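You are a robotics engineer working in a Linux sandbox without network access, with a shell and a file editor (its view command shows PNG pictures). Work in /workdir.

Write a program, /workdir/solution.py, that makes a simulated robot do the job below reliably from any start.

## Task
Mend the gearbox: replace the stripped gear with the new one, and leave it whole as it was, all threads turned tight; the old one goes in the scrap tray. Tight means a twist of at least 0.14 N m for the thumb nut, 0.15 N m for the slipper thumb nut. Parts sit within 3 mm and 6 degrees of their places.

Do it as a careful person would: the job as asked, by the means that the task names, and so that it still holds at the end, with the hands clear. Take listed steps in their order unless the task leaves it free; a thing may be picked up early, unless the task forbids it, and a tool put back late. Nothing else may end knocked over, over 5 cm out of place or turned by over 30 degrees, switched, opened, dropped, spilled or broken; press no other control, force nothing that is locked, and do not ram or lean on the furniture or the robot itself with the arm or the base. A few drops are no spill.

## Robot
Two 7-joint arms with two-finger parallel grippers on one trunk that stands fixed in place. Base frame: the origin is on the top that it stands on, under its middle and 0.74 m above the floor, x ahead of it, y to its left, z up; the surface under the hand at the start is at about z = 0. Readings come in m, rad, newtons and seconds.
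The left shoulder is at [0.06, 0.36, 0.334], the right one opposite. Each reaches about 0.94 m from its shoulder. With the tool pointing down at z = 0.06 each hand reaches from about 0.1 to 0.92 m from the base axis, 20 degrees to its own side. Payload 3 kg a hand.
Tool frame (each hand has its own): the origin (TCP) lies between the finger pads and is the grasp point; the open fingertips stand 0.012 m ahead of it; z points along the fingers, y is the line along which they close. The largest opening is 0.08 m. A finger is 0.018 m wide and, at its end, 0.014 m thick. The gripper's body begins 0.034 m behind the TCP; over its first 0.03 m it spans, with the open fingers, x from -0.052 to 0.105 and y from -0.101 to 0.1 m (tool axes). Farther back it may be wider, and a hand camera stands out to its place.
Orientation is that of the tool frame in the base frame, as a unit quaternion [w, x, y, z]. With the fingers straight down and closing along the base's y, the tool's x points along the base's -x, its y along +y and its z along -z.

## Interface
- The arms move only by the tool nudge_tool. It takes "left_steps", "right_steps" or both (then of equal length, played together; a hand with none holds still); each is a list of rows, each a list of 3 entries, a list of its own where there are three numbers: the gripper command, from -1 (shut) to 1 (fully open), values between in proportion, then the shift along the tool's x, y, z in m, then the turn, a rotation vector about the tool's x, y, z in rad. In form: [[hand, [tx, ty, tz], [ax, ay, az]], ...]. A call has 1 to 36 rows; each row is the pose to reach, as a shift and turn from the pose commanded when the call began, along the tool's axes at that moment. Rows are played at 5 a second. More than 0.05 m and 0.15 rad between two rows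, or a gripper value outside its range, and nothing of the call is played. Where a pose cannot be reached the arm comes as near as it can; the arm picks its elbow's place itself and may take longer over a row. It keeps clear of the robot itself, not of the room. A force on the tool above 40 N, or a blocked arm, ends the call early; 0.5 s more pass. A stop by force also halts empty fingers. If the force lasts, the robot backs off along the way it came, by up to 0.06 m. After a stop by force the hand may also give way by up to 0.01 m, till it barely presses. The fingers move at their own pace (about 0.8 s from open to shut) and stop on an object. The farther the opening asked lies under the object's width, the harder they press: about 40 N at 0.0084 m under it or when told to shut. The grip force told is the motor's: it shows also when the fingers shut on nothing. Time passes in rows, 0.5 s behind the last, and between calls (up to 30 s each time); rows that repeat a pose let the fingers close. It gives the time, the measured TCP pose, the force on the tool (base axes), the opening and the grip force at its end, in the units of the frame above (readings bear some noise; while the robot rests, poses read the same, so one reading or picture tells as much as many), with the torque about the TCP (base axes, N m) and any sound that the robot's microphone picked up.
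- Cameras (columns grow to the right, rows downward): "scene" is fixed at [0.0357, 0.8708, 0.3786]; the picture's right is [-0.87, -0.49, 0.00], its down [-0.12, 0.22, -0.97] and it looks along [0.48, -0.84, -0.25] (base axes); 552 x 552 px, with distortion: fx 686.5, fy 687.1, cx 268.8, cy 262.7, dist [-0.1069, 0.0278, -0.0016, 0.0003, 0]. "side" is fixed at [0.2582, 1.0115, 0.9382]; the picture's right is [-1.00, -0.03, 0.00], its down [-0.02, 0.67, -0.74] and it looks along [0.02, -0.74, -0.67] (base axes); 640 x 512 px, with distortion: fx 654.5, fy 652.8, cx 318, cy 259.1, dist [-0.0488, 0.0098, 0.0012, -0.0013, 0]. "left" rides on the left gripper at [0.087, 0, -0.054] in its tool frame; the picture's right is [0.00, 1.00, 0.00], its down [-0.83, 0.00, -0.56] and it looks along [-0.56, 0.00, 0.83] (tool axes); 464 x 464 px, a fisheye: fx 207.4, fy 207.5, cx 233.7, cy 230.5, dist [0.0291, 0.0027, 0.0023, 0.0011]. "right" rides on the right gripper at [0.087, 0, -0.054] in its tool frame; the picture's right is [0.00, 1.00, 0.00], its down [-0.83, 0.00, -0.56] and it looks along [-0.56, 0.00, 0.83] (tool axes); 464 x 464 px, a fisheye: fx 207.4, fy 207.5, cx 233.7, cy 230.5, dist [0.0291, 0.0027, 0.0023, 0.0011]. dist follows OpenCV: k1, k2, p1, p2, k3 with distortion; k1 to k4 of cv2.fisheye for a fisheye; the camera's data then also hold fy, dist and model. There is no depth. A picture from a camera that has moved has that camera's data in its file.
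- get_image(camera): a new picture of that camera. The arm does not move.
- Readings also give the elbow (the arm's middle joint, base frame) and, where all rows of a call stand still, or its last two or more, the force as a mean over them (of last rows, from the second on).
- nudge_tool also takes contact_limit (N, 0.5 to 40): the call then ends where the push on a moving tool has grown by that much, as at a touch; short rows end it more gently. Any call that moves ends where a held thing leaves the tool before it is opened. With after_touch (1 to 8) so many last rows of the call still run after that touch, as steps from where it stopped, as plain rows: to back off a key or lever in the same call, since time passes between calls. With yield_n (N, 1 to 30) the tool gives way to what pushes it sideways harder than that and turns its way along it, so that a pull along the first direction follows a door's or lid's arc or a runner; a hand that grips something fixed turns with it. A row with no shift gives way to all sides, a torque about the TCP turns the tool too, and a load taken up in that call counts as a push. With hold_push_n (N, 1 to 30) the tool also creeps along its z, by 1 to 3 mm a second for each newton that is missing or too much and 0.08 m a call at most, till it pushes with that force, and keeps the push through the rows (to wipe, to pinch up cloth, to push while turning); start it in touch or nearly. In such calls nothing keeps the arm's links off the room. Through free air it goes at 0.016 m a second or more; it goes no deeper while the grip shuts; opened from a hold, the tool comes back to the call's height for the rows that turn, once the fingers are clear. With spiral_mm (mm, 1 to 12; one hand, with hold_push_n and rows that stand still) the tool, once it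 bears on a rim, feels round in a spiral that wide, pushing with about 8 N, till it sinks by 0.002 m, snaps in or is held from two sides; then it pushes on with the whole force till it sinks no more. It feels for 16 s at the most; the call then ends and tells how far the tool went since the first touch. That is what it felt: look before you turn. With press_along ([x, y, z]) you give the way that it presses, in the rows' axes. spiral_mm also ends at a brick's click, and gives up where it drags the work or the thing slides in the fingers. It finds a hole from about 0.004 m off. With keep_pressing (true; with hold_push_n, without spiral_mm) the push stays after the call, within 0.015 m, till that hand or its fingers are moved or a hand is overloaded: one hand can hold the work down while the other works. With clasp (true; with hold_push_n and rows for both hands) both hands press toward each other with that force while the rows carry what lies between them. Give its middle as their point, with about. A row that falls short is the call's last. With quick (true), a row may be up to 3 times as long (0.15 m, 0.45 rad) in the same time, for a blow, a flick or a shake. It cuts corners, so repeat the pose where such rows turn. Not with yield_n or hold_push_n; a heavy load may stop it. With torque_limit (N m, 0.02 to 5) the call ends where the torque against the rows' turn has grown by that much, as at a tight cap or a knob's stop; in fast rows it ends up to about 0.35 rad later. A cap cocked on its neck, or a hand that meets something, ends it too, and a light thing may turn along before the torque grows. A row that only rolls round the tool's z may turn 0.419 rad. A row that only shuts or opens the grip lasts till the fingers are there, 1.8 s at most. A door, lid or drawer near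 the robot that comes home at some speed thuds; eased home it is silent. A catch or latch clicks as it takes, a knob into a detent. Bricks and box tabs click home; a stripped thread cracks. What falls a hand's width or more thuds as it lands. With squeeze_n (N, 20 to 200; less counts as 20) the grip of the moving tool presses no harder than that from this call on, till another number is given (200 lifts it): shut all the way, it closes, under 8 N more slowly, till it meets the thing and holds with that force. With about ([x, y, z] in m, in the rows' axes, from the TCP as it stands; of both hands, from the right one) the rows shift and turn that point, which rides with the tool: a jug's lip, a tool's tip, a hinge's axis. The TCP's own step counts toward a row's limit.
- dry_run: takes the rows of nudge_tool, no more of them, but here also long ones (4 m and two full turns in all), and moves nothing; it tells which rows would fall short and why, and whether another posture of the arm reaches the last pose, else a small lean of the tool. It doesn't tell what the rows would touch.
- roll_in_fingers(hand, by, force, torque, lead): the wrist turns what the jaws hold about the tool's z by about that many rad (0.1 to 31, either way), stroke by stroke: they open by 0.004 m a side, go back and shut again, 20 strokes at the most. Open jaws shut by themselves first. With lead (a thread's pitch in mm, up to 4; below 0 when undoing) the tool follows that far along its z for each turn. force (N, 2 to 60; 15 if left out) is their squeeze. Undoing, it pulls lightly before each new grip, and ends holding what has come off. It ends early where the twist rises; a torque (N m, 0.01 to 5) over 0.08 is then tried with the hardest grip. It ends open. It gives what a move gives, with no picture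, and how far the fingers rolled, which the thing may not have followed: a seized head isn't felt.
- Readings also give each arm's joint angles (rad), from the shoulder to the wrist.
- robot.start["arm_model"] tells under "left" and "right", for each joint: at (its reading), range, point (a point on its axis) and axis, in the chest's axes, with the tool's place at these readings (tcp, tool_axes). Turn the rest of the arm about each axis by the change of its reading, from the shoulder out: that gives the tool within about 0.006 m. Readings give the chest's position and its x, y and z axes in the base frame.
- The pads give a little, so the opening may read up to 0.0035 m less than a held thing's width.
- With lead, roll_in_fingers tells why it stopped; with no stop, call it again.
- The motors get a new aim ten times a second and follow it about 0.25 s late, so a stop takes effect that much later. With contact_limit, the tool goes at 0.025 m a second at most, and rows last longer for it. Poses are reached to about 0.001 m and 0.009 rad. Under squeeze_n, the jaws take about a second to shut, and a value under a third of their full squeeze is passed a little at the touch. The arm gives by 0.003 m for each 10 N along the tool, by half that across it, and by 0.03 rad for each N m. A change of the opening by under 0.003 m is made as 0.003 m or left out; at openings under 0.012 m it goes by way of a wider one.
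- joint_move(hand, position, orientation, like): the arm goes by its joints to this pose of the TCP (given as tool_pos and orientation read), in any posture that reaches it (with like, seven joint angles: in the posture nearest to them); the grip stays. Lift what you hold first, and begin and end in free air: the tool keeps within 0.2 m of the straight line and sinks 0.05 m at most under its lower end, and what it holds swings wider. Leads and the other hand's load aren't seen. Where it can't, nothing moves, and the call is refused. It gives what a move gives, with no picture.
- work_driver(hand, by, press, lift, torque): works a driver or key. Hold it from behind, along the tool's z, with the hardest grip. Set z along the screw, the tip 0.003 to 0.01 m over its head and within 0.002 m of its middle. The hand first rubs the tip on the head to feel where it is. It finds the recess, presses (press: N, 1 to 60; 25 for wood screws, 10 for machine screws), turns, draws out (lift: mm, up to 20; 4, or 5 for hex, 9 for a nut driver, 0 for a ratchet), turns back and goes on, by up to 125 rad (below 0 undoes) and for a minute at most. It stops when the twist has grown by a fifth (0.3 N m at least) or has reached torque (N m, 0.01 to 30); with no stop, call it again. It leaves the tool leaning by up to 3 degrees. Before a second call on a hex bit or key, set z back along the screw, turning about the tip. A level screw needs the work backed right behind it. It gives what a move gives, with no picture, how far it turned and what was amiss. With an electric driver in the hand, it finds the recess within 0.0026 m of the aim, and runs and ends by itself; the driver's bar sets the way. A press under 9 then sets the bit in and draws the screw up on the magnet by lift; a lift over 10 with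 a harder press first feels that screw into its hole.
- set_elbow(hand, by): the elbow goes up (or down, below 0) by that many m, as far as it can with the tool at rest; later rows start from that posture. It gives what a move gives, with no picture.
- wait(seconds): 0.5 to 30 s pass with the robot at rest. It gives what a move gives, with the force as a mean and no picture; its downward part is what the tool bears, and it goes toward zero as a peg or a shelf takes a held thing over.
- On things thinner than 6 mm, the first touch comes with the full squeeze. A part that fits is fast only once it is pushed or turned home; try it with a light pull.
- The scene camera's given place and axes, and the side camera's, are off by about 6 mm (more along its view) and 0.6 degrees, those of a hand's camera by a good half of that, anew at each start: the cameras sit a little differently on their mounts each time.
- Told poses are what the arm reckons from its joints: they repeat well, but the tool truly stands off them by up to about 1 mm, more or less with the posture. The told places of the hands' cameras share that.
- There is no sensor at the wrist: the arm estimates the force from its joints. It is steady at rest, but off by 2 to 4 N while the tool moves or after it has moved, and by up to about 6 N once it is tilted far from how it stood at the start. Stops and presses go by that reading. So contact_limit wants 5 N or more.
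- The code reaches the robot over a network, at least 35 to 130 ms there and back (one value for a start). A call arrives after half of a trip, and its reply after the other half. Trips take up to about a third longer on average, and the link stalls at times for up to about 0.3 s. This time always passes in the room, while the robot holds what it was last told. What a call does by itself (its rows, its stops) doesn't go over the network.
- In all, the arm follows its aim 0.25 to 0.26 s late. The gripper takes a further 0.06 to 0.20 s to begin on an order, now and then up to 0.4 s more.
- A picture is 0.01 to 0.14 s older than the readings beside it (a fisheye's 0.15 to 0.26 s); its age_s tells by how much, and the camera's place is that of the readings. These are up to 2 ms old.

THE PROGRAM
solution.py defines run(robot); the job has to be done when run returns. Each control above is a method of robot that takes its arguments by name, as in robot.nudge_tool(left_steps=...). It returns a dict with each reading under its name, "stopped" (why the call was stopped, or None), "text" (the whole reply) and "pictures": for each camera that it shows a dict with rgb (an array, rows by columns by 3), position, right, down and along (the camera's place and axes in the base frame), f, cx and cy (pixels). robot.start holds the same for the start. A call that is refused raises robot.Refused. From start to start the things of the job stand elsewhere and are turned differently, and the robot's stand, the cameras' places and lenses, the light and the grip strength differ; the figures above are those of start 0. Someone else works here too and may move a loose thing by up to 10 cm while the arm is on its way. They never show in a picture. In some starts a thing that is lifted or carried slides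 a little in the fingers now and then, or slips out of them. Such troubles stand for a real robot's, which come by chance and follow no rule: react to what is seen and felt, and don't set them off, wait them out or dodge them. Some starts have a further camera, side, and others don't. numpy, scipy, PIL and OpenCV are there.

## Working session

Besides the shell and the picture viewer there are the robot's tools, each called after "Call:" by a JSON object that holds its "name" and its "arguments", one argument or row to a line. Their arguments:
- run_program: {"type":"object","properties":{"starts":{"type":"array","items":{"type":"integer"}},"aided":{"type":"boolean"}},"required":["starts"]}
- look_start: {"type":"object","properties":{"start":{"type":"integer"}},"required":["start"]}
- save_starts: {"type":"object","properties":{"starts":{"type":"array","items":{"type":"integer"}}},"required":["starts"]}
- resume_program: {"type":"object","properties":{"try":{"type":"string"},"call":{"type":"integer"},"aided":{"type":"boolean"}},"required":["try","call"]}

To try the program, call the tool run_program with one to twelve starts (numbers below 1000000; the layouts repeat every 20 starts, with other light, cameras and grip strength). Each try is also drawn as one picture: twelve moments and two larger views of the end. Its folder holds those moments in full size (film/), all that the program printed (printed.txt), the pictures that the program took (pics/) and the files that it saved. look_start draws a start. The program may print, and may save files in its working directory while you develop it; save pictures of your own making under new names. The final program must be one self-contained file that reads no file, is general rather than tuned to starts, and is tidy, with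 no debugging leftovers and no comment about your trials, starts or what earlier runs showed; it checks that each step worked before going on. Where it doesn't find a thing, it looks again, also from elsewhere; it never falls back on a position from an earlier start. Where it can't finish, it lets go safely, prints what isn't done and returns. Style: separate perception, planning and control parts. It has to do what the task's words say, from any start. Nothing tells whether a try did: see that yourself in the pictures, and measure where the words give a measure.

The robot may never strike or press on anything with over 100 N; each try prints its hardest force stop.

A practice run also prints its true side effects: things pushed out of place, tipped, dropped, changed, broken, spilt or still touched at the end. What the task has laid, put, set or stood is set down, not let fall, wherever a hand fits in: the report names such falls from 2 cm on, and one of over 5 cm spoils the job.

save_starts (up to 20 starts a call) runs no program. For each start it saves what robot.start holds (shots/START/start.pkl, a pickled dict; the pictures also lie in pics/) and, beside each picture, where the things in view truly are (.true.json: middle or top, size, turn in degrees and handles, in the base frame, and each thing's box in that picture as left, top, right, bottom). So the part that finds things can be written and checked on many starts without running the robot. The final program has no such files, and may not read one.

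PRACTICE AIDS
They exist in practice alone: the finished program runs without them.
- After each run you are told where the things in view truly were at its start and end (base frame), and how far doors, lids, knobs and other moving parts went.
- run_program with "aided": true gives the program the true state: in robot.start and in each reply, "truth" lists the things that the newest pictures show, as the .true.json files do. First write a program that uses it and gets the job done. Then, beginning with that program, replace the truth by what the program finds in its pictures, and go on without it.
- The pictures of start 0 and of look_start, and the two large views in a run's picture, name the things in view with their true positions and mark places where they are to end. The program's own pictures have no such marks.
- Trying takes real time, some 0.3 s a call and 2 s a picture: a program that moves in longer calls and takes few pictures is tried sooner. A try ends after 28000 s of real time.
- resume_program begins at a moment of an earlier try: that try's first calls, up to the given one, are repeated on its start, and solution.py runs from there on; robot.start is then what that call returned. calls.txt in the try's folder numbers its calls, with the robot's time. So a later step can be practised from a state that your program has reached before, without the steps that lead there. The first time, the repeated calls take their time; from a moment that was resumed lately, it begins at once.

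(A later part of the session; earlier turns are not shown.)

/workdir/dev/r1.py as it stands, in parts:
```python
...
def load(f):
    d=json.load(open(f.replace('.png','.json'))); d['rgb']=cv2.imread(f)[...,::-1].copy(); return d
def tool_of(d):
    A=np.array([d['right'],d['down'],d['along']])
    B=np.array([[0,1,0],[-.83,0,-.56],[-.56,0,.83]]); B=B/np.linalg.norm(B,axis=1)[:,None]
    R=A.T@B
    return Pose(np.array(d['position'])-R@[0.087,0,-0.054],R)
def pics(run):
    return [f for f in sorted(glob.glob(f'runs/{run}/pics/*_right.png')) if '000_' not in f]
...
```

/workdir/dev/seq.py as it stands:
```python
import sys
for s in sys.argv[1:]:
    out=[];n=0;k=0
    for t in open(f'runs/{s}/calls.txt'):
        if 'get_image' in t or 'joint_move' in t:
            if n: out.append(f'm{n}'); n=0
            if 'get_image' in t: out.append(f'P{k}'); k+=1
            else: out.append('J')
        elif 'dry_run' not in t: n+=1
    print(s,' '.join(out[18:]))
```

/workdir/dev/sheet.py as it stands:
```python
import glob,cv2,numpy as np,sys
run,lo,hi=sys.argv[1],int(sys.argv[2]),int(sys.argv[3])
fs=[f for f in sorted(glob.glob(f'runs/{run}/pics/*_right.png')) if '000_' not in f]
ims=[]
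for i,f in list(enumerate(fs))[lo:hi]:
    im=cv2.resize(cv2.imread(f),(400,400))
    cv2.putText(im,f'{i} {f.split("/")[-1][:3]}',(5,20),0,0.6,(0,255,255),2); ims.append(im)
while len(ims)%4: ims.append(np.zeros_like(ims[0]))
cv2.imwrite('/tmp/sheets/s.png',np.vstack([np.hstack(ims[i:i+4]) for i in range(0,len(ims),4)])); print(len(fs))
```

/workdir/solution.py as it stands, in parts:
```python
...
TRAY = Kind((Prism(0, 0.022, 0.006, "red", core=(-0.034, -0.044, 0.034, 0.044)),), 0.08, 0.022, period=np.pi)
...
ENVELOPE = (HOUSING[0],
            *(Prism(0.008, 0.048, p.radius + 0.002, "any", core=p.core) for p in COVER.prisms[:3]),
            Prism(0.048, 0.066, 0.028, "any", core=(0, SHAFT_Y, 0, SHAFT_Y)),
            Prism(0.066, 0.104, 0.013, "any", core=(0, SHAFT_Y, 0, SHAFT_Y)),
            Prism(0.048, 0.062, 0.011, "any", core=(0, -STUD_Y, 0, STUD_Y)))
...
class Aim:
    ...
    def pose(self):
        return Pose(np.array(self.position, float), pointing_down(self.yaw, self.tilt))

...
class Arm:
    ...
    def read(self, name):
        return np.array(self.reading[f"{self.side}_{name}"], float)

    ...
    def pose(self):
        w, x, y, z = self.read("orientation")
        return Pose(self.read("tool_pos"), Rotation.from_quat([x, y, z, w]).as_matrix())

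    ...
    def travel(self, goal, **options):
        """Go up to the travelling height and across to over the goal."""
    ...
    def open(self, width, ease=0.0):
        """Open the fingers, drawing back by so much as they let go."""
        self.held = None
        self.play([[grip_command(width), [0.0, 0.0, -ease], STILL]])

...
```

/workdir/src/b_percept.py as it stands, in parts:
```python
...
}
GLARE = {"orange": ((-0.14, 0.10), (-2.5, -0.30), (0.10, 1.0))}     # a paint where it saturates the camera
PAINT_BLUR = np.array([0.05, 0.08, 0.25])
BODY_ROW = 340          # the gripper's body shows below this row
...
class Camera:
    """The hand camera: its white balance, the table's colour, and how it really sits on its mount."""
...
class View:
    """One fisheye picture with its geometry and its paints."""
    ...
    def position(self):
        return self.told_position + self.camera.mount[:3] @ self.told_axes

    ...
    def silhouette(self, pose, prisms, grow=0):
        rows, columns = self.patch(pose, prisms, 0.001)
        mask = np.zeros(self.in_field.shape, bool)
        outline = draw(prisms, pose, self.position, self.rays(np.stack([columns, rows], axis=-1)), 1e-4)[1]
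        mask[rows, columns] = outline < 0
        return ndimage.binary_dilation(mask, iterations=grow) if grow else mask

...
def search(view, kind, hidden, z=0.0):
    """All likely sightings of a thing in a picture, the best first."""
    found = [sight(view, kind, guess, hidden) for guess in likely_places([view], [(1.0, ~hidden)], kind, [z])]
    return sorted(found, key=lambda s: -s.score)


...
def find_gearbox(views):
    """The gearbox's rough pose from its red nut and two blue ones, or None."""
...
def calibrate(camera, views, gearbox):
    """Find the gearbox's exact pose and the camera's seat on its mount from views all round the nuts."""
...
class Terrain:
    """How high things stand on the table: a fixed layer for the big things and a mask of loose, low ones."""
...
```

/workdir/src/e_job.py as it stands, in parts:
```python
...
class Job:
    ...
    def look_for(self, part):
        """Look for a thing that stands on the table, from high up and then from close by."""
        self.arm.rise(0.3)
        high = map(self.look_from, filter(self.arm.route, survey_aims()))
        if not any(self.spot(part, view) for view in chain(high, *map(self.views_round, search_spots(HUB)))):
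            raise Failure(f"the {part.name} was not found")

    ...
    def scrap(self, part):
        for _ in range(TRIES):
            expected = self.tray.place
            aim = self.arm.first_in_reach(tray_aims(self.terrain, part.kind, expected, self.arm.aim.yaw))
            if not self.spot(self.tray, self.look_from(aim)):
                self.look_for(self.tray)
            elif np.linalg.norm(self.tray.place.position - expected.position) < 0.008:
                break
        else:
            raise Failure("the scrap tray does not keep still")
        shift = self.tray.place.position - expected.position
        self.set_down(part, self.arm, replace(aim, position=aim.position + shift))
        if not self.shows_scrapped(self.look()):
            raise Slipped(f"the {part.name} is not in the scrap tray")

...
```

```bash
cd /workdir && mkdir -p /tmp/sheets && python3 dev/seq.py 040_start260 040_start268; cat runs/040_start260/printed.txt runs/040_start268/printed.txt; cat src/d_control.py
```

```text
040_start260 m20 P8 m11 P9 m11 P10 m11 P11 m11 P12 m25 P13 m38 P14 m11 P15 m11 P16 m4 P17 m2 P18 m10 P19 m2 P20 m10 P21 m2 P22 m47 P23 m2 P24 m40 P25 m2 P26 m7 P27 m1 P28 m1 P29 m1 P30 m1 P31 m1 P32 m3 P33 m3 P34 m4 P35 m12 P36 m2 P37 m10 P38 m2 P39 m10 P40 m2 P41 m10 P42 m2 P43 m36 P44 m1 P45 m1 P46 m1 P47
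040_start268 m20 P8 m11 P9 m11 P10 m11 P11 m13 P12 m24 P13 m38 P14 m11 P15 m11 P16 m4 P17 m2 P18 m10 P19 m2 P20 m11 P21 m2 P22 m47 P23 m2 P24 m7 P25 m1 P26 m1 P27 m1 P28 m1 P29 m1 P30 m1 P31 m1 P32 m2 P33 m36 P34 m2 P35 m10 P36 m4 P37 m10 P38 m2 P39 m10 P40 m2 P41 m10 P42 m2 P43 m36 P44 m1 P45 m1 P46 m1 P47
Starting over with the inner slipper plate: the fingers are empty.
The gearbox is mended and the stripped gear is in the scrap tray.
Starting over with the thumb nut by the differential: the fingers are empty.
The gearbox is mended and the stripped gear is in the scrap tray.
# ======================================================================================
# Control
# ======================================================================================

SHUT = -1.0
STILL = [0.0, 0.0, 0.0]
HARDEST = 200       # N; as a limit of the squeeze it leaves the gripper its full force
SWING_HEIGHT = 0.33     # from which the hand can swing freely over everything
SPARE_REACH = 0.015     # the arm's posture, and with it the edge of its reach, depends on the way that it came


class Slipped(Failure):
    """The part is no longer in the fingers."""


class Blocked(Failure):
    """The hand met something or could not get there."""


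def grip_command(opening):
    return float(np.clip(opening / 0.04 - 1, -1, 1))


class Arm:
    """Moves one arm. It keeps track of the commanded pose, from which the robot counts each call's rows."""

    def __init__(self, robot, side):
        self.robot, self.side = robot, side
        self.reading = robot.start
        self.command = self.pose
        self.grip = grip_command(self.opening)
        self.held = None        # the kind of thing in the fingers
        self.terrain = None     # the map of the table, once there is one

    def read(self, name):
        return np.array(self.reading[f"{self.side}_{name}"], float)

    @property
    def opening(self):
        return float(self.read("opening"))

    @property
    def pose(self):
        w, x, y, z = self.read("orientation")
        return Pose(self.read("tool_pos"), Rotation.from_quat([x, y, z, w]).as_matrix())

    @property
    def height(self):
        return self.read("tool_pos")[2]

    @property
    def pressed(self):
        """Whether the hand has met something."""
        return bool(self.reading["stopped"]) or np.linalg.norm(self.read("contact_force")) > 12

    @property
    def aim(self):
        """The commanded pose, with the yaw unwrapped by the last joint's angle."""
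        last_joint = -MIRROR[self.side] * self.read("joint angles")[6]
        roughly = bearing(self.command.position, self.side) + last_joint
        yaw = roughly + wrap(self.command.yaw - roughly)
        lean = pointing_down(yaw).T @ self.command.rotation
        return Aim(self.command.position, yaw, np.arctan2(lean[0, 2], lean[2, 2]))

    def picture(self):
        return self.robot.get_image(camera=self.side)["pictures"][self.side]

    def play(self, rows, loaded=False, **options):
        """Play rows and say whether they ran to their end. A loaded tool stands off its commanded pose."""
        self.reading = self.robot.nudge_tool(**{f"{self.side}_steps": rows}, **options)
        self.grip, shift, turn = rows[-1]
        asked = Pose(self.command.at(*shift).position, self.command.rotation @ Rotation.from_rotvec(turn).as_matrix())
        if self.reading["stopped"] or "hold_push_n" in options:
            self.command = self.pose
        elif loaded:
            self.command = asked
        elif np.linalg.norm(asked.position - self.pose.position) > 0.002:
            self.command = self.pose
        else:
            miss = Rotation.from_matrix(asked.rotation.T @ self.pose.rotation).as_rotvec()
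            self.command = Pose((asked.position + self.pose.position) / 2,
                                asked.rotation @ Rotation.from_rotvec(miss / 2).as_matrix())
        return not self.reading["stopped"]

    def rows_through(self, aims):
        rows, last = [], np.zeros(3)
        for aim in aims:
            turn = Rotation.from_matrix(self.command.rotation.T @ aim.pose.rotation).as_rotvec()
            long_way = turn * (1 - TURN / max(np.linalg.norm(turn), 1e-9))
            last = min(turn, long_way, key=lambda t: np.linalg.norm(t - last))
            rows.append([self.grip, self.command.local(aim.pose.position).tolist(), last.tolist()])
        return rows

    def line(self, goal, step, angle, start=None):
        start = start or self.aim
        return between(start, goal, int(max(1, np.ceil(np.linalg.norm(goal.position - start.position) / step),
                                            np.ceil(np.hypot(goal.yaw - start.yaw, goal.tilt - start.tilt) / angle))))

    def glide(self, goal, step=0.035, angle=0.135, settle=0, **options):
        """Go straight to the goal and say whether the way was free."""
        while True:
            aims = self.line(goal, step, angle) + [goal] * settle
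            free = self.play(self.rows_through(aims[:20]), **options)
            if self.held:
                self.check_hold()
            if not free or len(aims) <= 20:
                return free

    def move(self, goal, **options):
        """Go to the goal, setting out anew where the arm falls short."""
        for _ in range(4):
            if not self.glide(goal, **options):
                break
            if np.linalg.norm(self.pose.position - goal.position) < 0.0025 and abs(self.aim.yaw - goal.yaw) < 0.05:
                return
            self.command = self.pose
            if self.pressed:
                break
        raise Blocked(f"the {self.side} hand did not get to {np.round(goal.position, 3)}")

    def rise(self, height=TRAVEL_HEIGHT, **options):
        """Go straight up. Where the robot's own parts are in the way, go on at a slant toward the hub."""
        for aside in (0.0, 0.02, 0.02, 0.03):
            try:
                if self.height < height - 0.003:
                    self.move(self.aim.inward(aside).at_height(height), **options)
            except Blocked:
                if self.pressed:
                    raise
        if self.height < height - 0.04:
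            raise Blocked(f"the {self.side} hand cannot rise")
        self.untwist()

    def untwist(self):
        """Where the upper arm has crept round toward its stop, turn it back with the hand empty and high up."""
        aim, joints = self.aim, self.read("joint angles").tolist()
        if abs(joints[2]) > 1.4 and not self.held:
            self.glide(aim.at_height(max(self.height, SWING_HEIGHT)))
            with suppress(self.robot.Refused):
                self.swing_to(self.pose, [bearing(aim.position, self.side), 0.0, 0.0, *joints[3:]])
            self.move(aim, settle=2)

    def route(self, goal, then=()):
        """The corners of a way to over the goal, and on through further aims, that the arm can follow, or None."""
        start, over = (aim.at_height(max(aim.position[2], TRAVEL_HEIGHT)) for aim in (self.aim, goal))
        for way in routes(start, over, self.terrain and self.terrain.clearance()):
            aims = [aim for a, b in zip([self.aim, *way, *then], [*way, *then]) for aim in self.line(b, 1.0, 1.0, a)]
            if "fall short" not in self.robot.dry_run(**{f"{self.side}_steps": self.rows_through(aims)})["text"]:
                return way
        return None

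    def can_reach(self, goal, run_up=0.0):
        """Say whether the hand can get to the goal and away again, going this far along its fingers."""
        ready = goal.drawn_back(run_up)
        return self.route(ready, then=(ready, goal, ready, ready.at_height(TRAVEL_HEIGHT))) is not None

    def first_in_reach(self, aims):
        """The first aim that the hand can get to. Among the best ones, those with reach to spare come first."""
        with_spare = (aim for aim in aims[:12] if self.can_reach(aim.inward(-SPARE_REACH)))
        for aim in chain(with_spare, aims):
            if self.can_reach(aim):
                return aim
        raise Blocked(f"the place is out of the {self.side} hand's reach")

    def travel(self, goal, **options):
        """Go up to the travelling height and across to over the goal."""
        self.rise()
        way = self.route(goal)
        if way is None:
            raise Blocked(f"there is no way for the {self.side} hand to {np.round(goal.position, 3)}")
        pace = {} if self.held else {"step": 0.06, "angle": 0.3, "quick": True}
        for corner in way:
            self.move(corner, **pace, **options)
        self.untwist()

    def swing_to(self, pose, joints):
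        """Go through free air by the joints, and end as near to these angles as the pose allows."""
        x, y, z, w = Rotation.from_matrix(pose.rotation).as_quat()
        self.reading = self.robot.joint_move(hand=self.side, position=pose.position.tolist(),
                                             orientation=[w, x, y, z], like=joints)
        self.command = self.pose

    def advance(self, by, **options):
        """Go along the fingers and say whether the way was free."""
        depths = np.linspace(0, by, int(abs(by) / 0.01) + 2)[1:]
        return self.play([[self.grip, [0.0, 0.0, z], STILL] for z in depths], **options)

    def open(self, width, ease=0.0):
        """Open the fingers, drawing back by so much as they let go."""
        self.held = None
        self.play([[grip_command(width), [0.0, 0.0, -ease], STILL]])

    def let_go(self):
        """Lower what the hand holds until it rests, open the fingers a little, and draw the hand up."""
        if self.held:
            with suppress(Slipped):
                self.glide(self.aim.at_height(0.0), step=0.005, contact_limit=6)
        if self.grip == SHUT:
            self.open(self.opening + 0.012, ease=0.001)
        self.rise()

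    def shut(self, squeeze):
        self.play([[SHUT, STILL, STILL]], loaded=True, squeeze_n=squeeze)

    def take(self, kind, squeeze=None):
        self.shut(squeeze or kind.squeeze)
        self.held = kind
        self.check_hold()

    def check_hold(self):
        """In the air, a part that has only shifted in the fingers still counts as held, to be put down gently."""
        if not -0.0045 < self.opening - self.held.width < 0.003:
            self.play([[SHUT, STILL, STILL]] * 5, loaded=True)      # the fingers may still be closing
            empty = self.opening < 0.008
            aloft = self.height > SHAFT_TOP + 0.02
            self.held = replace(self.held, width=self.opening) if aloft and not empty else None
            raise Slipped("the fingers are empty" if empty else "the part sits askew in the fingers")

    def feel_in(self, push, width):
        """Press straight down, feeling round in a spiral of this width in millimetres where the part catches."""
        self.play([[SHUT, STILL, STILL]] * 10, hold_push_n=push, spiral_mm=width,
                  press_along=(-UP @ self.command.rotation).tolist())
        self.check_hold()

    @staticmethod
    def roll_rows(grip, start, end, pitch=0.0):
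        """Rows that roll the tool from one angle to another, following a thread of this pitch."""
        count = int(np.ceil(abs(end - start) / 0.41))
        return [[grip, [0.0, 0.0, float(pitch * (a - start) / TURN)], [0.0, 0.0, float(a)]]
                for a in np.linspace(start, end, count + 1)[1:]]

    def roll(self, by, pitch=0.0, **options):
        """Roll the tool; a positive angle screws down."""
        return self.play(self.roll_rows(self.grip, 0.0, by, pitch), **options)

    def wind_back(self, swing, opening):
        """Let go and roll back for a stroke of this swing."""
        self.held, loose = None, grip_command(opening)
        self.play([[loose, STILL, STILL], *self.roll_rows(loose, 0.0, -swing)])

    def stroke(self, swing, pitch, opening, squeeze):
        """Let go, roll back, grip again and roll by the swing, in one call."""
        loose = grip_command(opening)
        back = [[loose, STILL, STILL], *self.roll_rows(loose, 0.0, -swing)]
        forth = [[SHUT, STILL, [0.0, 0.0, float(-swing)]], *self.roll_rows(SHUT, -swing, 0.0, pitch)]
        self.play(back + forth, loaded=True, squeeze_n=squeeze)
        self.check_hold()

    def comes_away(self, pull=0.0035):
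        """Pull lightly and say whether the held part follows; if it does not, ease off again."""
        before = self.height
        self.play([[SHUT, [0.0, 0.0, -pull], STILL]] * 2, loaded=True)
        if self.height - before > 0.001:
            return True
        self.play([[SHUT, [0.0, 0.0, pull], STILL]], loaded=True)
        return False
```

```bash
cd /workdir && python3 dev/sheet.py 040_start260 25 37 && cp /tmp/sheets/s.png /tmp/sheets/a.png && python3 dev/sheet.py 040_start268 23 35 && cp /tmp/sheets/s.png /tmp/sheets/b.png
```

```text
48
48
```

View /tmp/sheets/a.png

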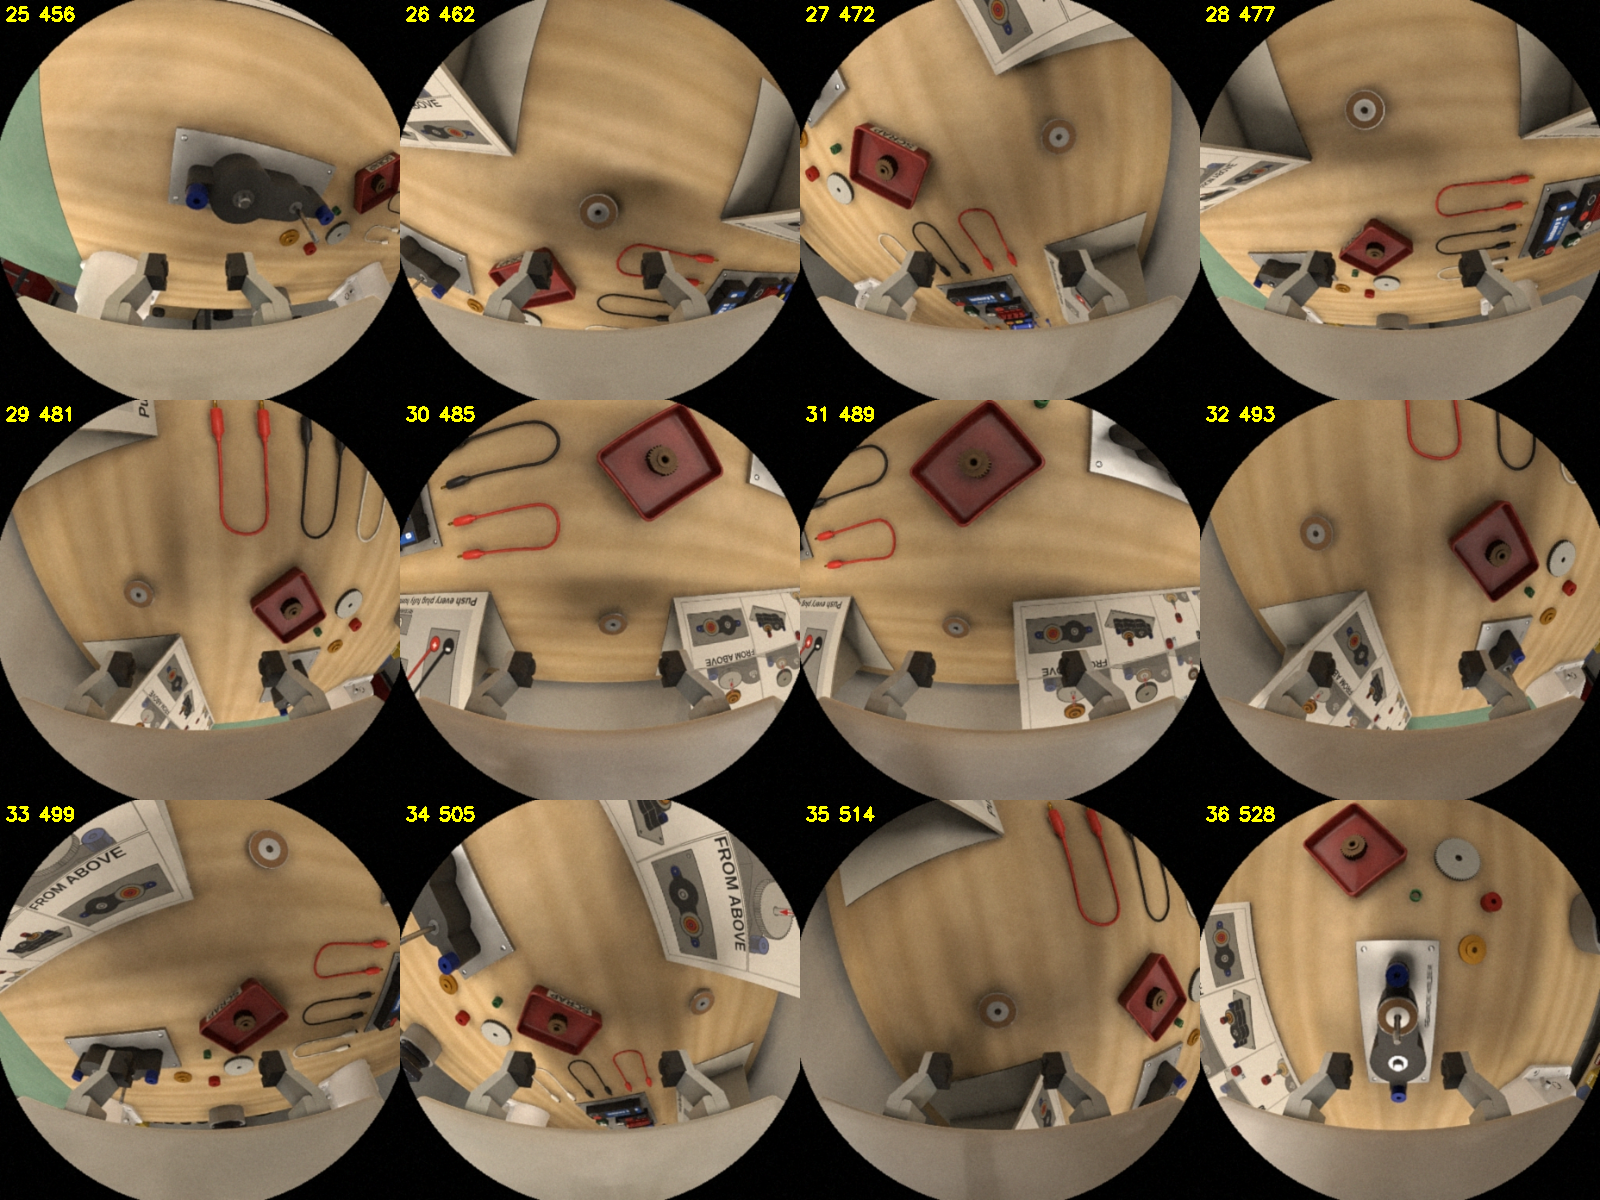

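View /tmp/sheets/b.png

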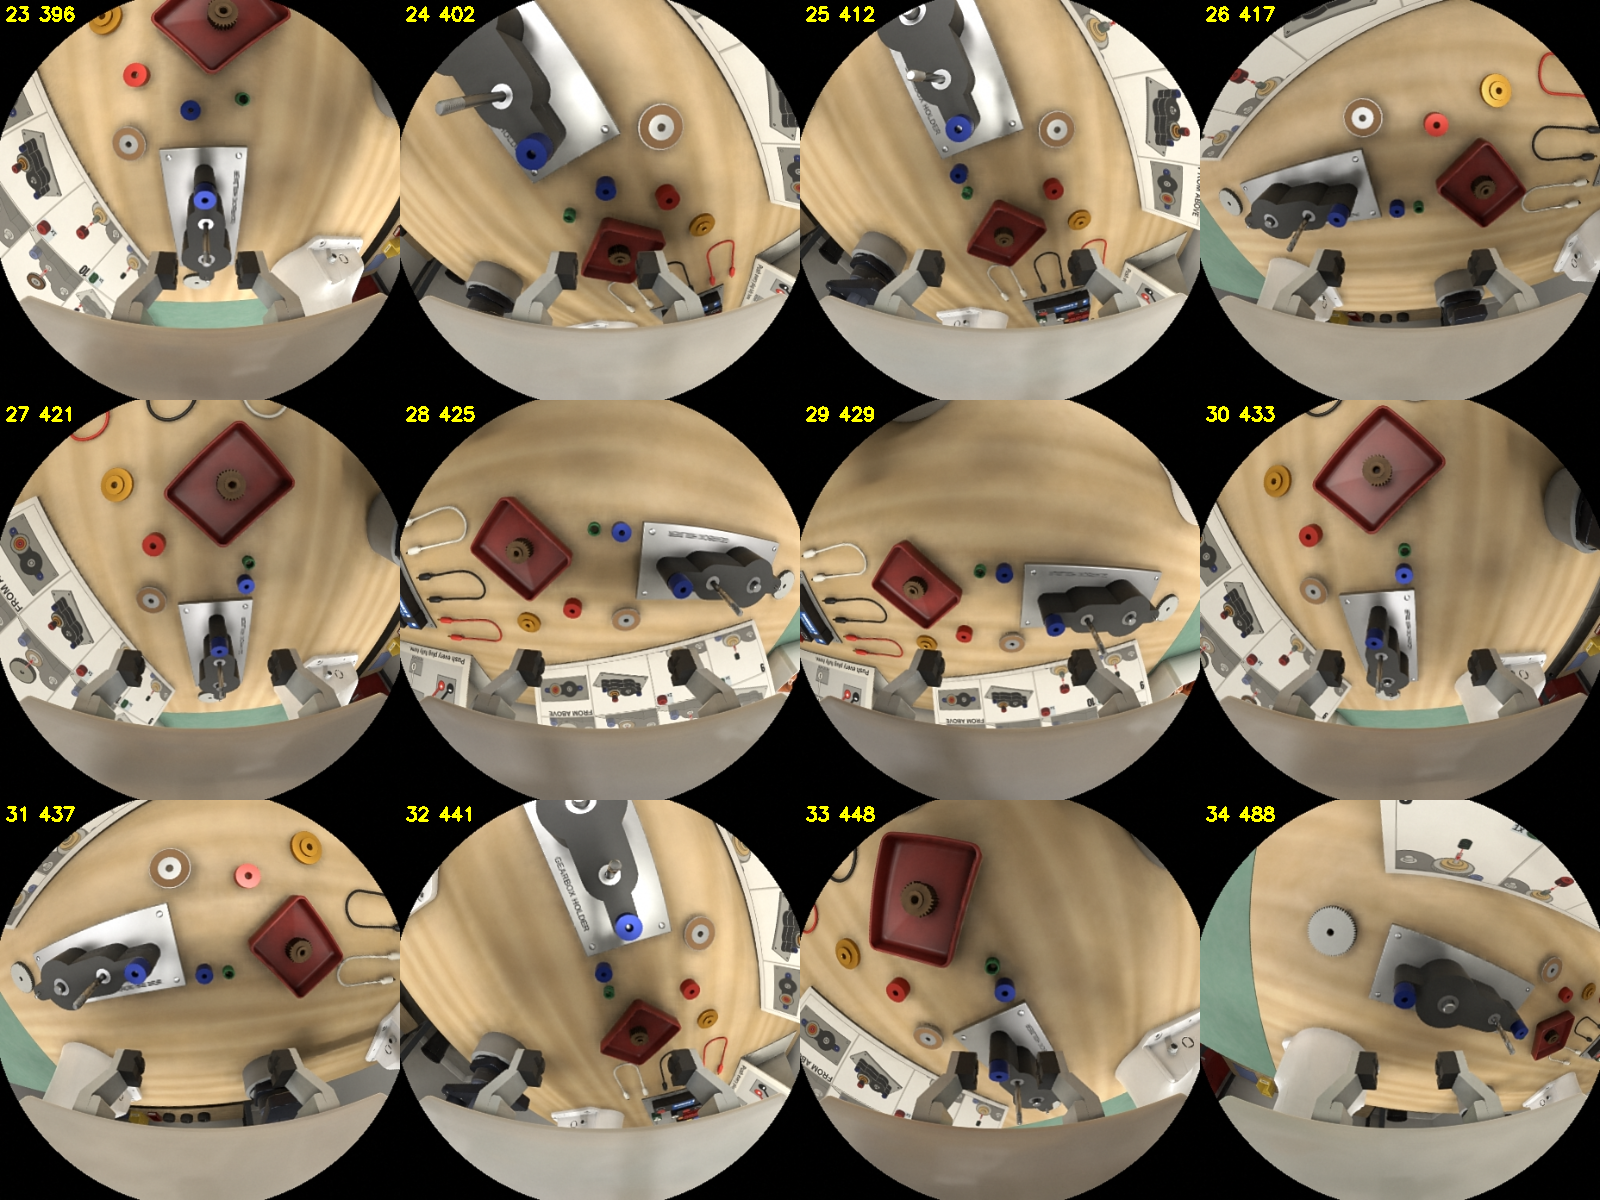

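```bash
cd /workdir && cat dev/r1.py; cat dev/r2.py; cat dev/r4.py; cat build.sh; nproc; time python3 dev/r6.py $(cd runs; ls -d 040_*) 2>&1 | tail -14
```

```text
import sys,glob,json,cv2,numpy as np
sys.path.insert(0,'/workdir')
from solution import *
def load(f):
    d=json.load(open(f.replace('.png','.json'))); d['rgb']=cv2.imread(f)[...,::-1].copy(); return d
def tool_of(d):
    A=np.array([d['right'],d['down'],d['along']])
    B=np.array([[0,1,0],[-.83,0,-.56],[-.56,0,.83]]); B=B/np.linalg.norm(B,axis=1)[:,None]
    R=A.T@B
    return Pose(np.array(d['position'])-R@[0.087,0,-0.054],R)
def pics(run):
    return [f for f in sorted(glob.glob(f'runs/{run}/pics/*_right.png')) if '000_' not in f]
def setup(run):
    fs=pics(run); P=[load(f) for f in fs[:8]]
    cam=Camera(P[0]); V=[View(p,cam,tool_of(p),0.08) for p in P]
    g=calibrate(cam,V,find_gearbox(V[:4]))
    return fs,cam,g
if __name__=='__main__':
    fs,cam,g=setup('035_start203')
    for i in (30,31,32,35,40):
        p=load(fs[i]); v=View(p,cam,tool_of(p),0.052)
        hidden=v.blind|v.silhouette(g,ENVELOPE,grow=1)
        for s in search(v,PRESSURE_PLATE,hidden)[:2]:
            print(i,np.round(s.pose.position*1e3,1),'L%.2f A%.2f T%.2f S%.2f'%(s.likeness,s.apart,s.on_table,s.seen))
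        if i==31: true=search(v,PRESSURE_PLATE,hidden)[0].pose
    for i in (30,32,35,40):
        p=load(fs[i]); v=View(p,cam,tool_of(p),0.052)
        s=sight(v,PRESSURE_PLATE,true,v.blind); print('sight',i,np.round(s.pose.position*1e3,1),'L%.2f A%.2f T%.2f S%.2f'%(s.likeness,s.apart,s.on_table,s.seen))
        m=v.silhouette(true,PRESSURE_PLATE.prisms)
        print(np.percentile(p['rgb'][m],[10,50,90],axis=0).tolist(),np.percentile(v.colour[m],[10,50,90],axis=0).round(2).tolist(),cam.gain,cam.table)
import sys
sys.path.insert(0,'/workdir/dev')
from r1 import *
from multiprocessing import Pool
K={'snut':SLIPPER_NUT,'tnut':THUMB_NUT,'spring':SPRING,'plate':PRESSURE_PLATE,'spur':SPUR_GEAR,'inner':INNER_PLATE,'new':NEW_GEAR,'old':OLD_GEAR}
def one(run):
    fs,cam,g=setup(run); out=[]
    for i,f in enumerate(fs[8:],8):
        p=load(f); t=tool_of(p)
        if abs(t.position[2]-0.1)>0.004: continue
        v=View(p,cam,t,0.06); hidden=v.blind|v.silhouette(g,ENVELOPE,grow=1)
        best=[]
        for n,k in K.items():
            s=sight(v,k,Pose.flat(*t.position[:2]),hidden)
            if s.on_table>0.4 and s.apart>0.65: best.append((round(s.likeness,2),n,round(s.apart,2),round(s.on_table,2),round(s.seen,2)))
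        out.append((i,max(best) if best else None))
    return run,out
if __name__=='__main__':
    with Pool(4) as P:
        for run,out in P.imap(one,sys.argv[1:]):
            print(run,' '.join(f'{i}:{b[1]}={b[0]:.2f}' if b else f'{i}:-' for i,b in out),flush=True)
import sys
sys.path.insert(0,'/workdir/dev')
from r1 import *
from multiprocessing import Pool
def one(run):
    fs,cam,g=setup(run); out=[]; places=[]
    for i,f in enumerate(fs):
        p=load(f); t=tool_of(p)
        v=View(p,cam,t,0.06); hidden=v.blind|v.silhouette(g,ENVELOPE,grow=1)
        for s in search(v,PRESSURE_PLATE,hidden):
            if s.likeness>0.4 and s.apart>0.6 and s.on_table>0.3 and s.seen>0.7:
                key=next((k for k,q in enumerate(places) if np.linalg.norm(q-s.pose.position)<0.006),None)
                if key is None: places.append(s.pose.position); key=len(places)-1
                out.append((key,i,s.likeness,s.apart))
    txt=''
    for k,q in enumerate(places):
        o=[x for x in out if x[0]==k]
        txt+=f'\n   {np.round(q[:2]*1e3)} n={len(o)} pics {o[0][1]}..{o[-1][1]} L {min(x[2] for x in o):.2f}..{max(x[2] for x in o):.2f} A {min(x[3] for x in o):.2f}'
    return run,txt
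if __name__=='__main__':
    with Pool(2) as P:
        for run,out in P.imap(one,sys.argv[1:]): print(run,out,flush=True)
#!/bin/sh
cd /workdir; cat src/[a-e]_*.py > solution.py; [ "$1" = dev ] && cat dev/wrap.py >> solution.py; python3 -m py_compile solution.py
2
040_start260 16 L0.96 A1.00 | 17 L0.90 A1.00 | gear L0.94 | 47 L0.89 A1.00 | gear L0.91
040_start261 16 L0.96 A0.99 | 17 L0.88 A1.00 | gear L0.97 | 38 L0.87 A1.00 | gear L0.94
040_start262 16 L0.69 A1.00 [[0.34, 0.36, 0.38], [-0.03, -0.02, -0.01], [-0.28, -0.21, -0.09]] | 17 L0.53 A1.00 | gear L0.80 | 42 L0.86 A1.00 | gear L0.84
040_start263 16 L0.95 A1.00 | 17 L0.87 A1.00 | gear L0.94 | 38 L0.90 A1.00 | gear L0.96
040_start264 16 L0.94 A1.00 | 17 L0.85 A1.00 | gear L0.93 | 38 L0.86 A1.00 | gear L0.92
040_start265 16 L0.94 A1.00 | 17 L0.88 A1.00 | gear L0.93 | 38 L0.87 A1.00 | gear L0.91
040_start266 16 L0.96 A0.99 | 17 L0.89 A1.00 | gear L0.94 | 38 L0.90 A1.00 | gear L0.95
040_start267 16 L0.95 A0.99 | 17 L0.86 A1.00 | gear L0.91 | 38 L0.88 A1.00 | gear L0.95
040_start268 16 L0.94 A1.00 | 17 L0.87 A1.00 | gear L0.87 | 47 L0.89 A1.00 | gear L0.94
040_start269 16 L0.89 A1.00 | 17 L0.76 A1.00 | gear L0.96 | 38 L0.88 A1.00 | gear L0.96
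040_start270 16 L0.97 A0.98 | 17 L0.90 A1.00 | gear L0.95 | 38 L0.89 A1.00 | gear L0.94
040_start271 16 L0.95 A1.00 | 17 L0.89 A1.00 | gear L0.88 | 38 L0.88 A1.00 | gear L0.87
real	1m49.132s
user	3m30.895s
sys	0m0.769s
```

```bash
cd /workdir && python3 - <<'E'
import re
p='src/b_percept.py'; s=open(p).read()
old='GLARE = {"orange": ((-0.14, 0.10), (-2.5, -0.30), (0.10, 1.0))}     # a paint where it saturates the camera\n'
new='''GLARE = {       # paints where they mirror a lamp
    "red": ((0.26, 0.42), (-0.09, 0.12), (-0.7, 1.0)),
    "orange": ((-0.14, 0.10), (-2.5, -0.30), (0.10, 1.0)),
}
'''
assert old in s
open(p,'w').write(s.replace(old,new))
E
./build.sh && time python3 dev/r6.py $(cd runs; ls -d 040_*) 2>&1 | tail -14
cat > dev/r7.py <<'E'
# compare terrain and nut scores with and without the red glare entry
import sys
sys.path.insert(0,'/workdir/dev')
from r1 import *
import solution
from multiprocessing import Pool
RED=solution.GLARE['red']
def one(run):
    res=[]
    for on in (False,True):
        solution.GLARE.pop('red',None)
        if on: solution.GLARE['red']=RED
        fs=pics(run); P=[load(f) for f in fs[:8]]
        cam=Camera(P[0]); V=[View(p,cam,tool_of(p),0.08) for p in P]
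        g=calibrate(cam,V,find_gearbox(V[:4]))
        T=Terrain(V,g)
        trays=[]
        for v in V:
            hidden=v.blind|v.silhouette(g,ENVELOPE,grow=1)
            S=[s for s in search(v,TRAY,hidden) if s.likeness>0.65 and s.apart>0.87 and s.on_table>0.4 and s.seen>0.7]
            trays.append(S[0].pose.position[:2] if S else None)
        res.append((g,T.fixed,trays))
    (g0,f0,t0),(g1,f1,t1)=res
    return run,'dg %.2f mm, lower cells %d (max drop %.3f), higher %d, trays %d/%d spread %.1f'%(np.linalg.norm(g0.position-g1.position)*1e3,(f1<f0-1e-3).sum(),(f0-f1).max(),(f1>f0+1e-3).sum(),sum(t is not None for t in t0),sum(t is not None for t in t1),np.ptp([t for t in t1 if t is not None],axis=0).max()*1e3)
if __name__=='__main__':
    with Pool(2) as P:
        for run,out in P.imap(one,sys.argv[1:]): print(run,out,flush=True)
E
time python3 dev/r7.py $(cd runs; ls -d 040_*)
```

```text
040_start260 16 L0.96 A1.00 | 17 L0.90 A1.00 | gear L0.94 | 47 L0.89 A1.00 | gear L0.91
040_start261 16 L0.96 A0.99 | 17 L0.88 A1.00 | gear L0.97 | 38 L0.88 A1.00 | gear L0.94
040_start262 16 L0.96 A1.00 | 17 L0.89 A1.00 | gear L0.80 | 42 L0.89 A1.00 | gear L0.84
040_start263 16 L0.95 A1.00 | 17 L0.88 A1.00 | gear L0.94 | 38 L0.89 A1.00 | gear L0.96
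040_start264 16 L0.94 A1.00 | 17 L0.86 A1.00 | gear L0.93 | 38 L0.88 A1.00 | gear L0.92
040_start265 16 L0.95 A1.00 | 17 L0.88 A1.00 | gear L0.93 | 38 L0.87 A1.00 | gear L0.91
040_start266 16 L0.96 A0.99 | 17 L0.89 A1.00 | gear L0.94 | 38 L0.90 A1.00 | gear L0.95
040_start267 16 L0.96 A0.99 | 17 L0.89 A1.00 | gear L0.91 | 38 L0.89 A1.00 | gear L0.95
040_start268 16 L0.96 A1.00 | 17 L0.89 A1.00 | gear L0.87 | 47 L0.89 A1.00 | gear L0.94
040_start269 16 L0.94 A1.00 | 17 L0.87 A1.00 | gear L0.95 | 38 L0.88 A1.00 | gear L0.96
040_start270 16 L0.97 A0.98 | 17 L0.89 A1.00 | gear L0.95 | 38 L0.89 A1.00 | gear L0.94
040_start271 16 L0.95 A1.00 | 17 L0.89 A1.00 | gear L0.88 | 38 L0.88 A1.00 | gear L0.87
040_start260 dg 0.03 mm, lower cells 84 (max drop 0.299), higher 50, trays 6/6 spread 2.5
040_start261 dg 0.01 mm, lower cells 45 (max drop 0.299), higher 11, trays 6/6 spread 13.4
040_start262 dg 0.02 mm, lower cells 53 (max drop 0.299), higher 26, trays 4/4 spread 1.7
040_start263 dg 0.02 mm, lower cells 44 (max drop 0.299), higher 16, trays 6/6 spread 2.5
040_start264 dg 0.01 mm, lower cells 43 (max drop 0.299), higher 33, trays 6/6 spread 13.0
040_start265 dg 0.00 mm, lower cells 25 (max drop 0.299), higher 4, trays 5/5 spread 2.3
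040_start266 dg 0.00 mm, lower cells 15 (max drop 0.299), higher 13, trays 7/7 spread 2.0
040_start267 dg 0.00 mm, lower cells 31 (max drop 0.299), higher 5, trays 6/6 spread 2.8
040_start268 dg 0.01 mm, lower cells 40 (max drop 0.299), higher 3, trays 6/6 spread 2.1
040_start269 dg 0.00 mm, lower cells 22 (max drop 0.299), higher 5, trays 6/6 spread 3.1
040_start270 dg 0.02 mm, lower cells 103 (max drop 0.299), higher 17, trays 5/5 spread 4.5
040_start271 dg 0.01 mm, lower cells 15 (max drop 0.299), higher 3, trays 4/4 spread 2.6
real	1m54.451s
user	3m43.513s
sys	0m1.635s

real	6m15.310s
user	12m8.226s
sys	0m0.948s
```

```bash
cd /workdir && cat > dev/r8.py <<'E'
import sys
sys.path.insert(0,'/workdir/dev')
from r1 import *
import solution
RED=solution.GLARE['red']
rows=[]
for run in sys.argv[1:]:
    fs=pics(run); P=[load(f) for f in fs[:8]]
    cam=Camera(P[0]); V=[View(p,cam,tool_of(p),0.08) for p in P]
    g=calibrate(cam,V,find_gearbox(V[:4]))
    F=[]
    for on in (False,True):
        solution.GLARE.pop('red',None)
        if on: solution.GLARE['red']=RED
        for v in V: v.matches={}
        T=Terrain(V,g); F.append(T.fixed)
    im=np.repeat((np.clip(F[0]/0.2,0,1)*200).astype(np.uint8)[...,None],3,-1)
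    im[(F[0]==0)&T.loose]=(60,30,0)
    im[F[1]<F[0]-1e-3]=(0,0,255); im[F[1]>F[0]+1e-3]=(0,255,0)
    print(run,(F[1]<F[0]-1e-3).sum(),(F[1]>F[0]+1e-3).sum())
    rows.append(cv2.resize(im[::-1,::-1],None,fx=2.5,fy=2.5,interpolation=0))
cv2.imwrite('/tmp/sheets/t.png',np.vstack([np.hstack(rows[:2]),np.hstack(rows[2:4])]))
E
python3 dev/r8.py 040_start260 040_start270 040_start262 040_start261
```

```text
040_start260 7 0
040_start270 36 0
040_start262 5 0
040_start261 35 0
```

View /tmp/sheets/t.png

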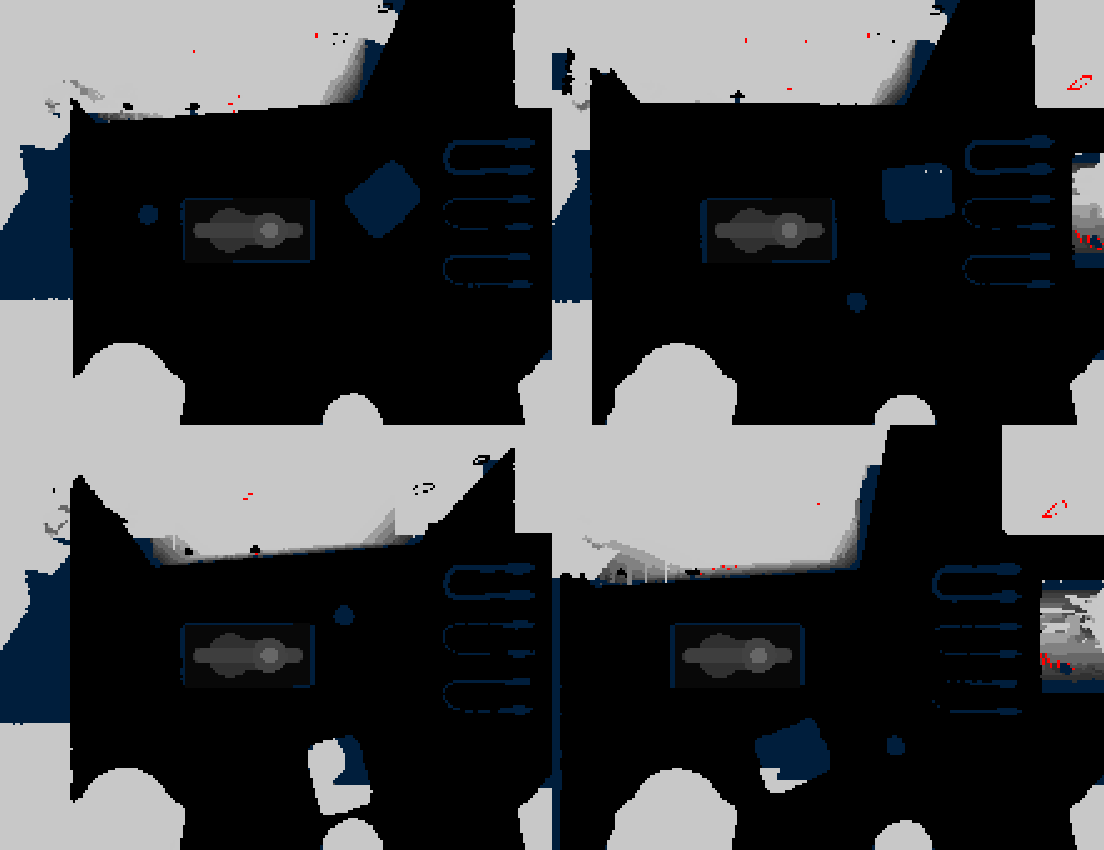

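```bash
cd /workdir && python3 - <<'E'
p='src/e_job.py'; s=open(p).read()
old='''                self.look_for(self.tray)
            elif np.linalg.norm(self.tray.place.position - expected.position) < 0.008:
'''
new='''                self.look_for(self.tray)
                self.arm.travel(aim)
            if np.linalg.norm(self.tray.place.position - expected.position) < 0.008:
'''
assert old in s
open(p,'w').write(s.replace(old,new))
E
./build.sh && python3 dev/lint.py; mkdir -p keep/src_041 && cp src/*.py keep/src_041/ && cp solution.py keep/solution_041.py; diff keep/solution_040.py solution.py
```

```text
unused def run 1771
long lines >120: 0 max 120
274c274,277
< GLARE = {"orange": ((-0.14, 0.10), (-2.5, -0.30), (0.10, 1.0))}     # a paint where it saturates the camera
---
> GLARE = {       # paints where they mirror a lamp
>     "red": ((0.26, 0.42), (-0.09, 0.12), (-0.7, 1.0)),
>     "orange": ((-0.14, 0.10), (-2.5, -0.30), (0.10, 1.0)),
> }
1581c1584,1585
<             elif np.linalg.norm(self.tray.place.position - expected.position) < 0.008:
---
>                 self.arm.travel(aim)
>             if np.linalg.norm(self.tray.place.position - expected.position) < 0.008:
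```

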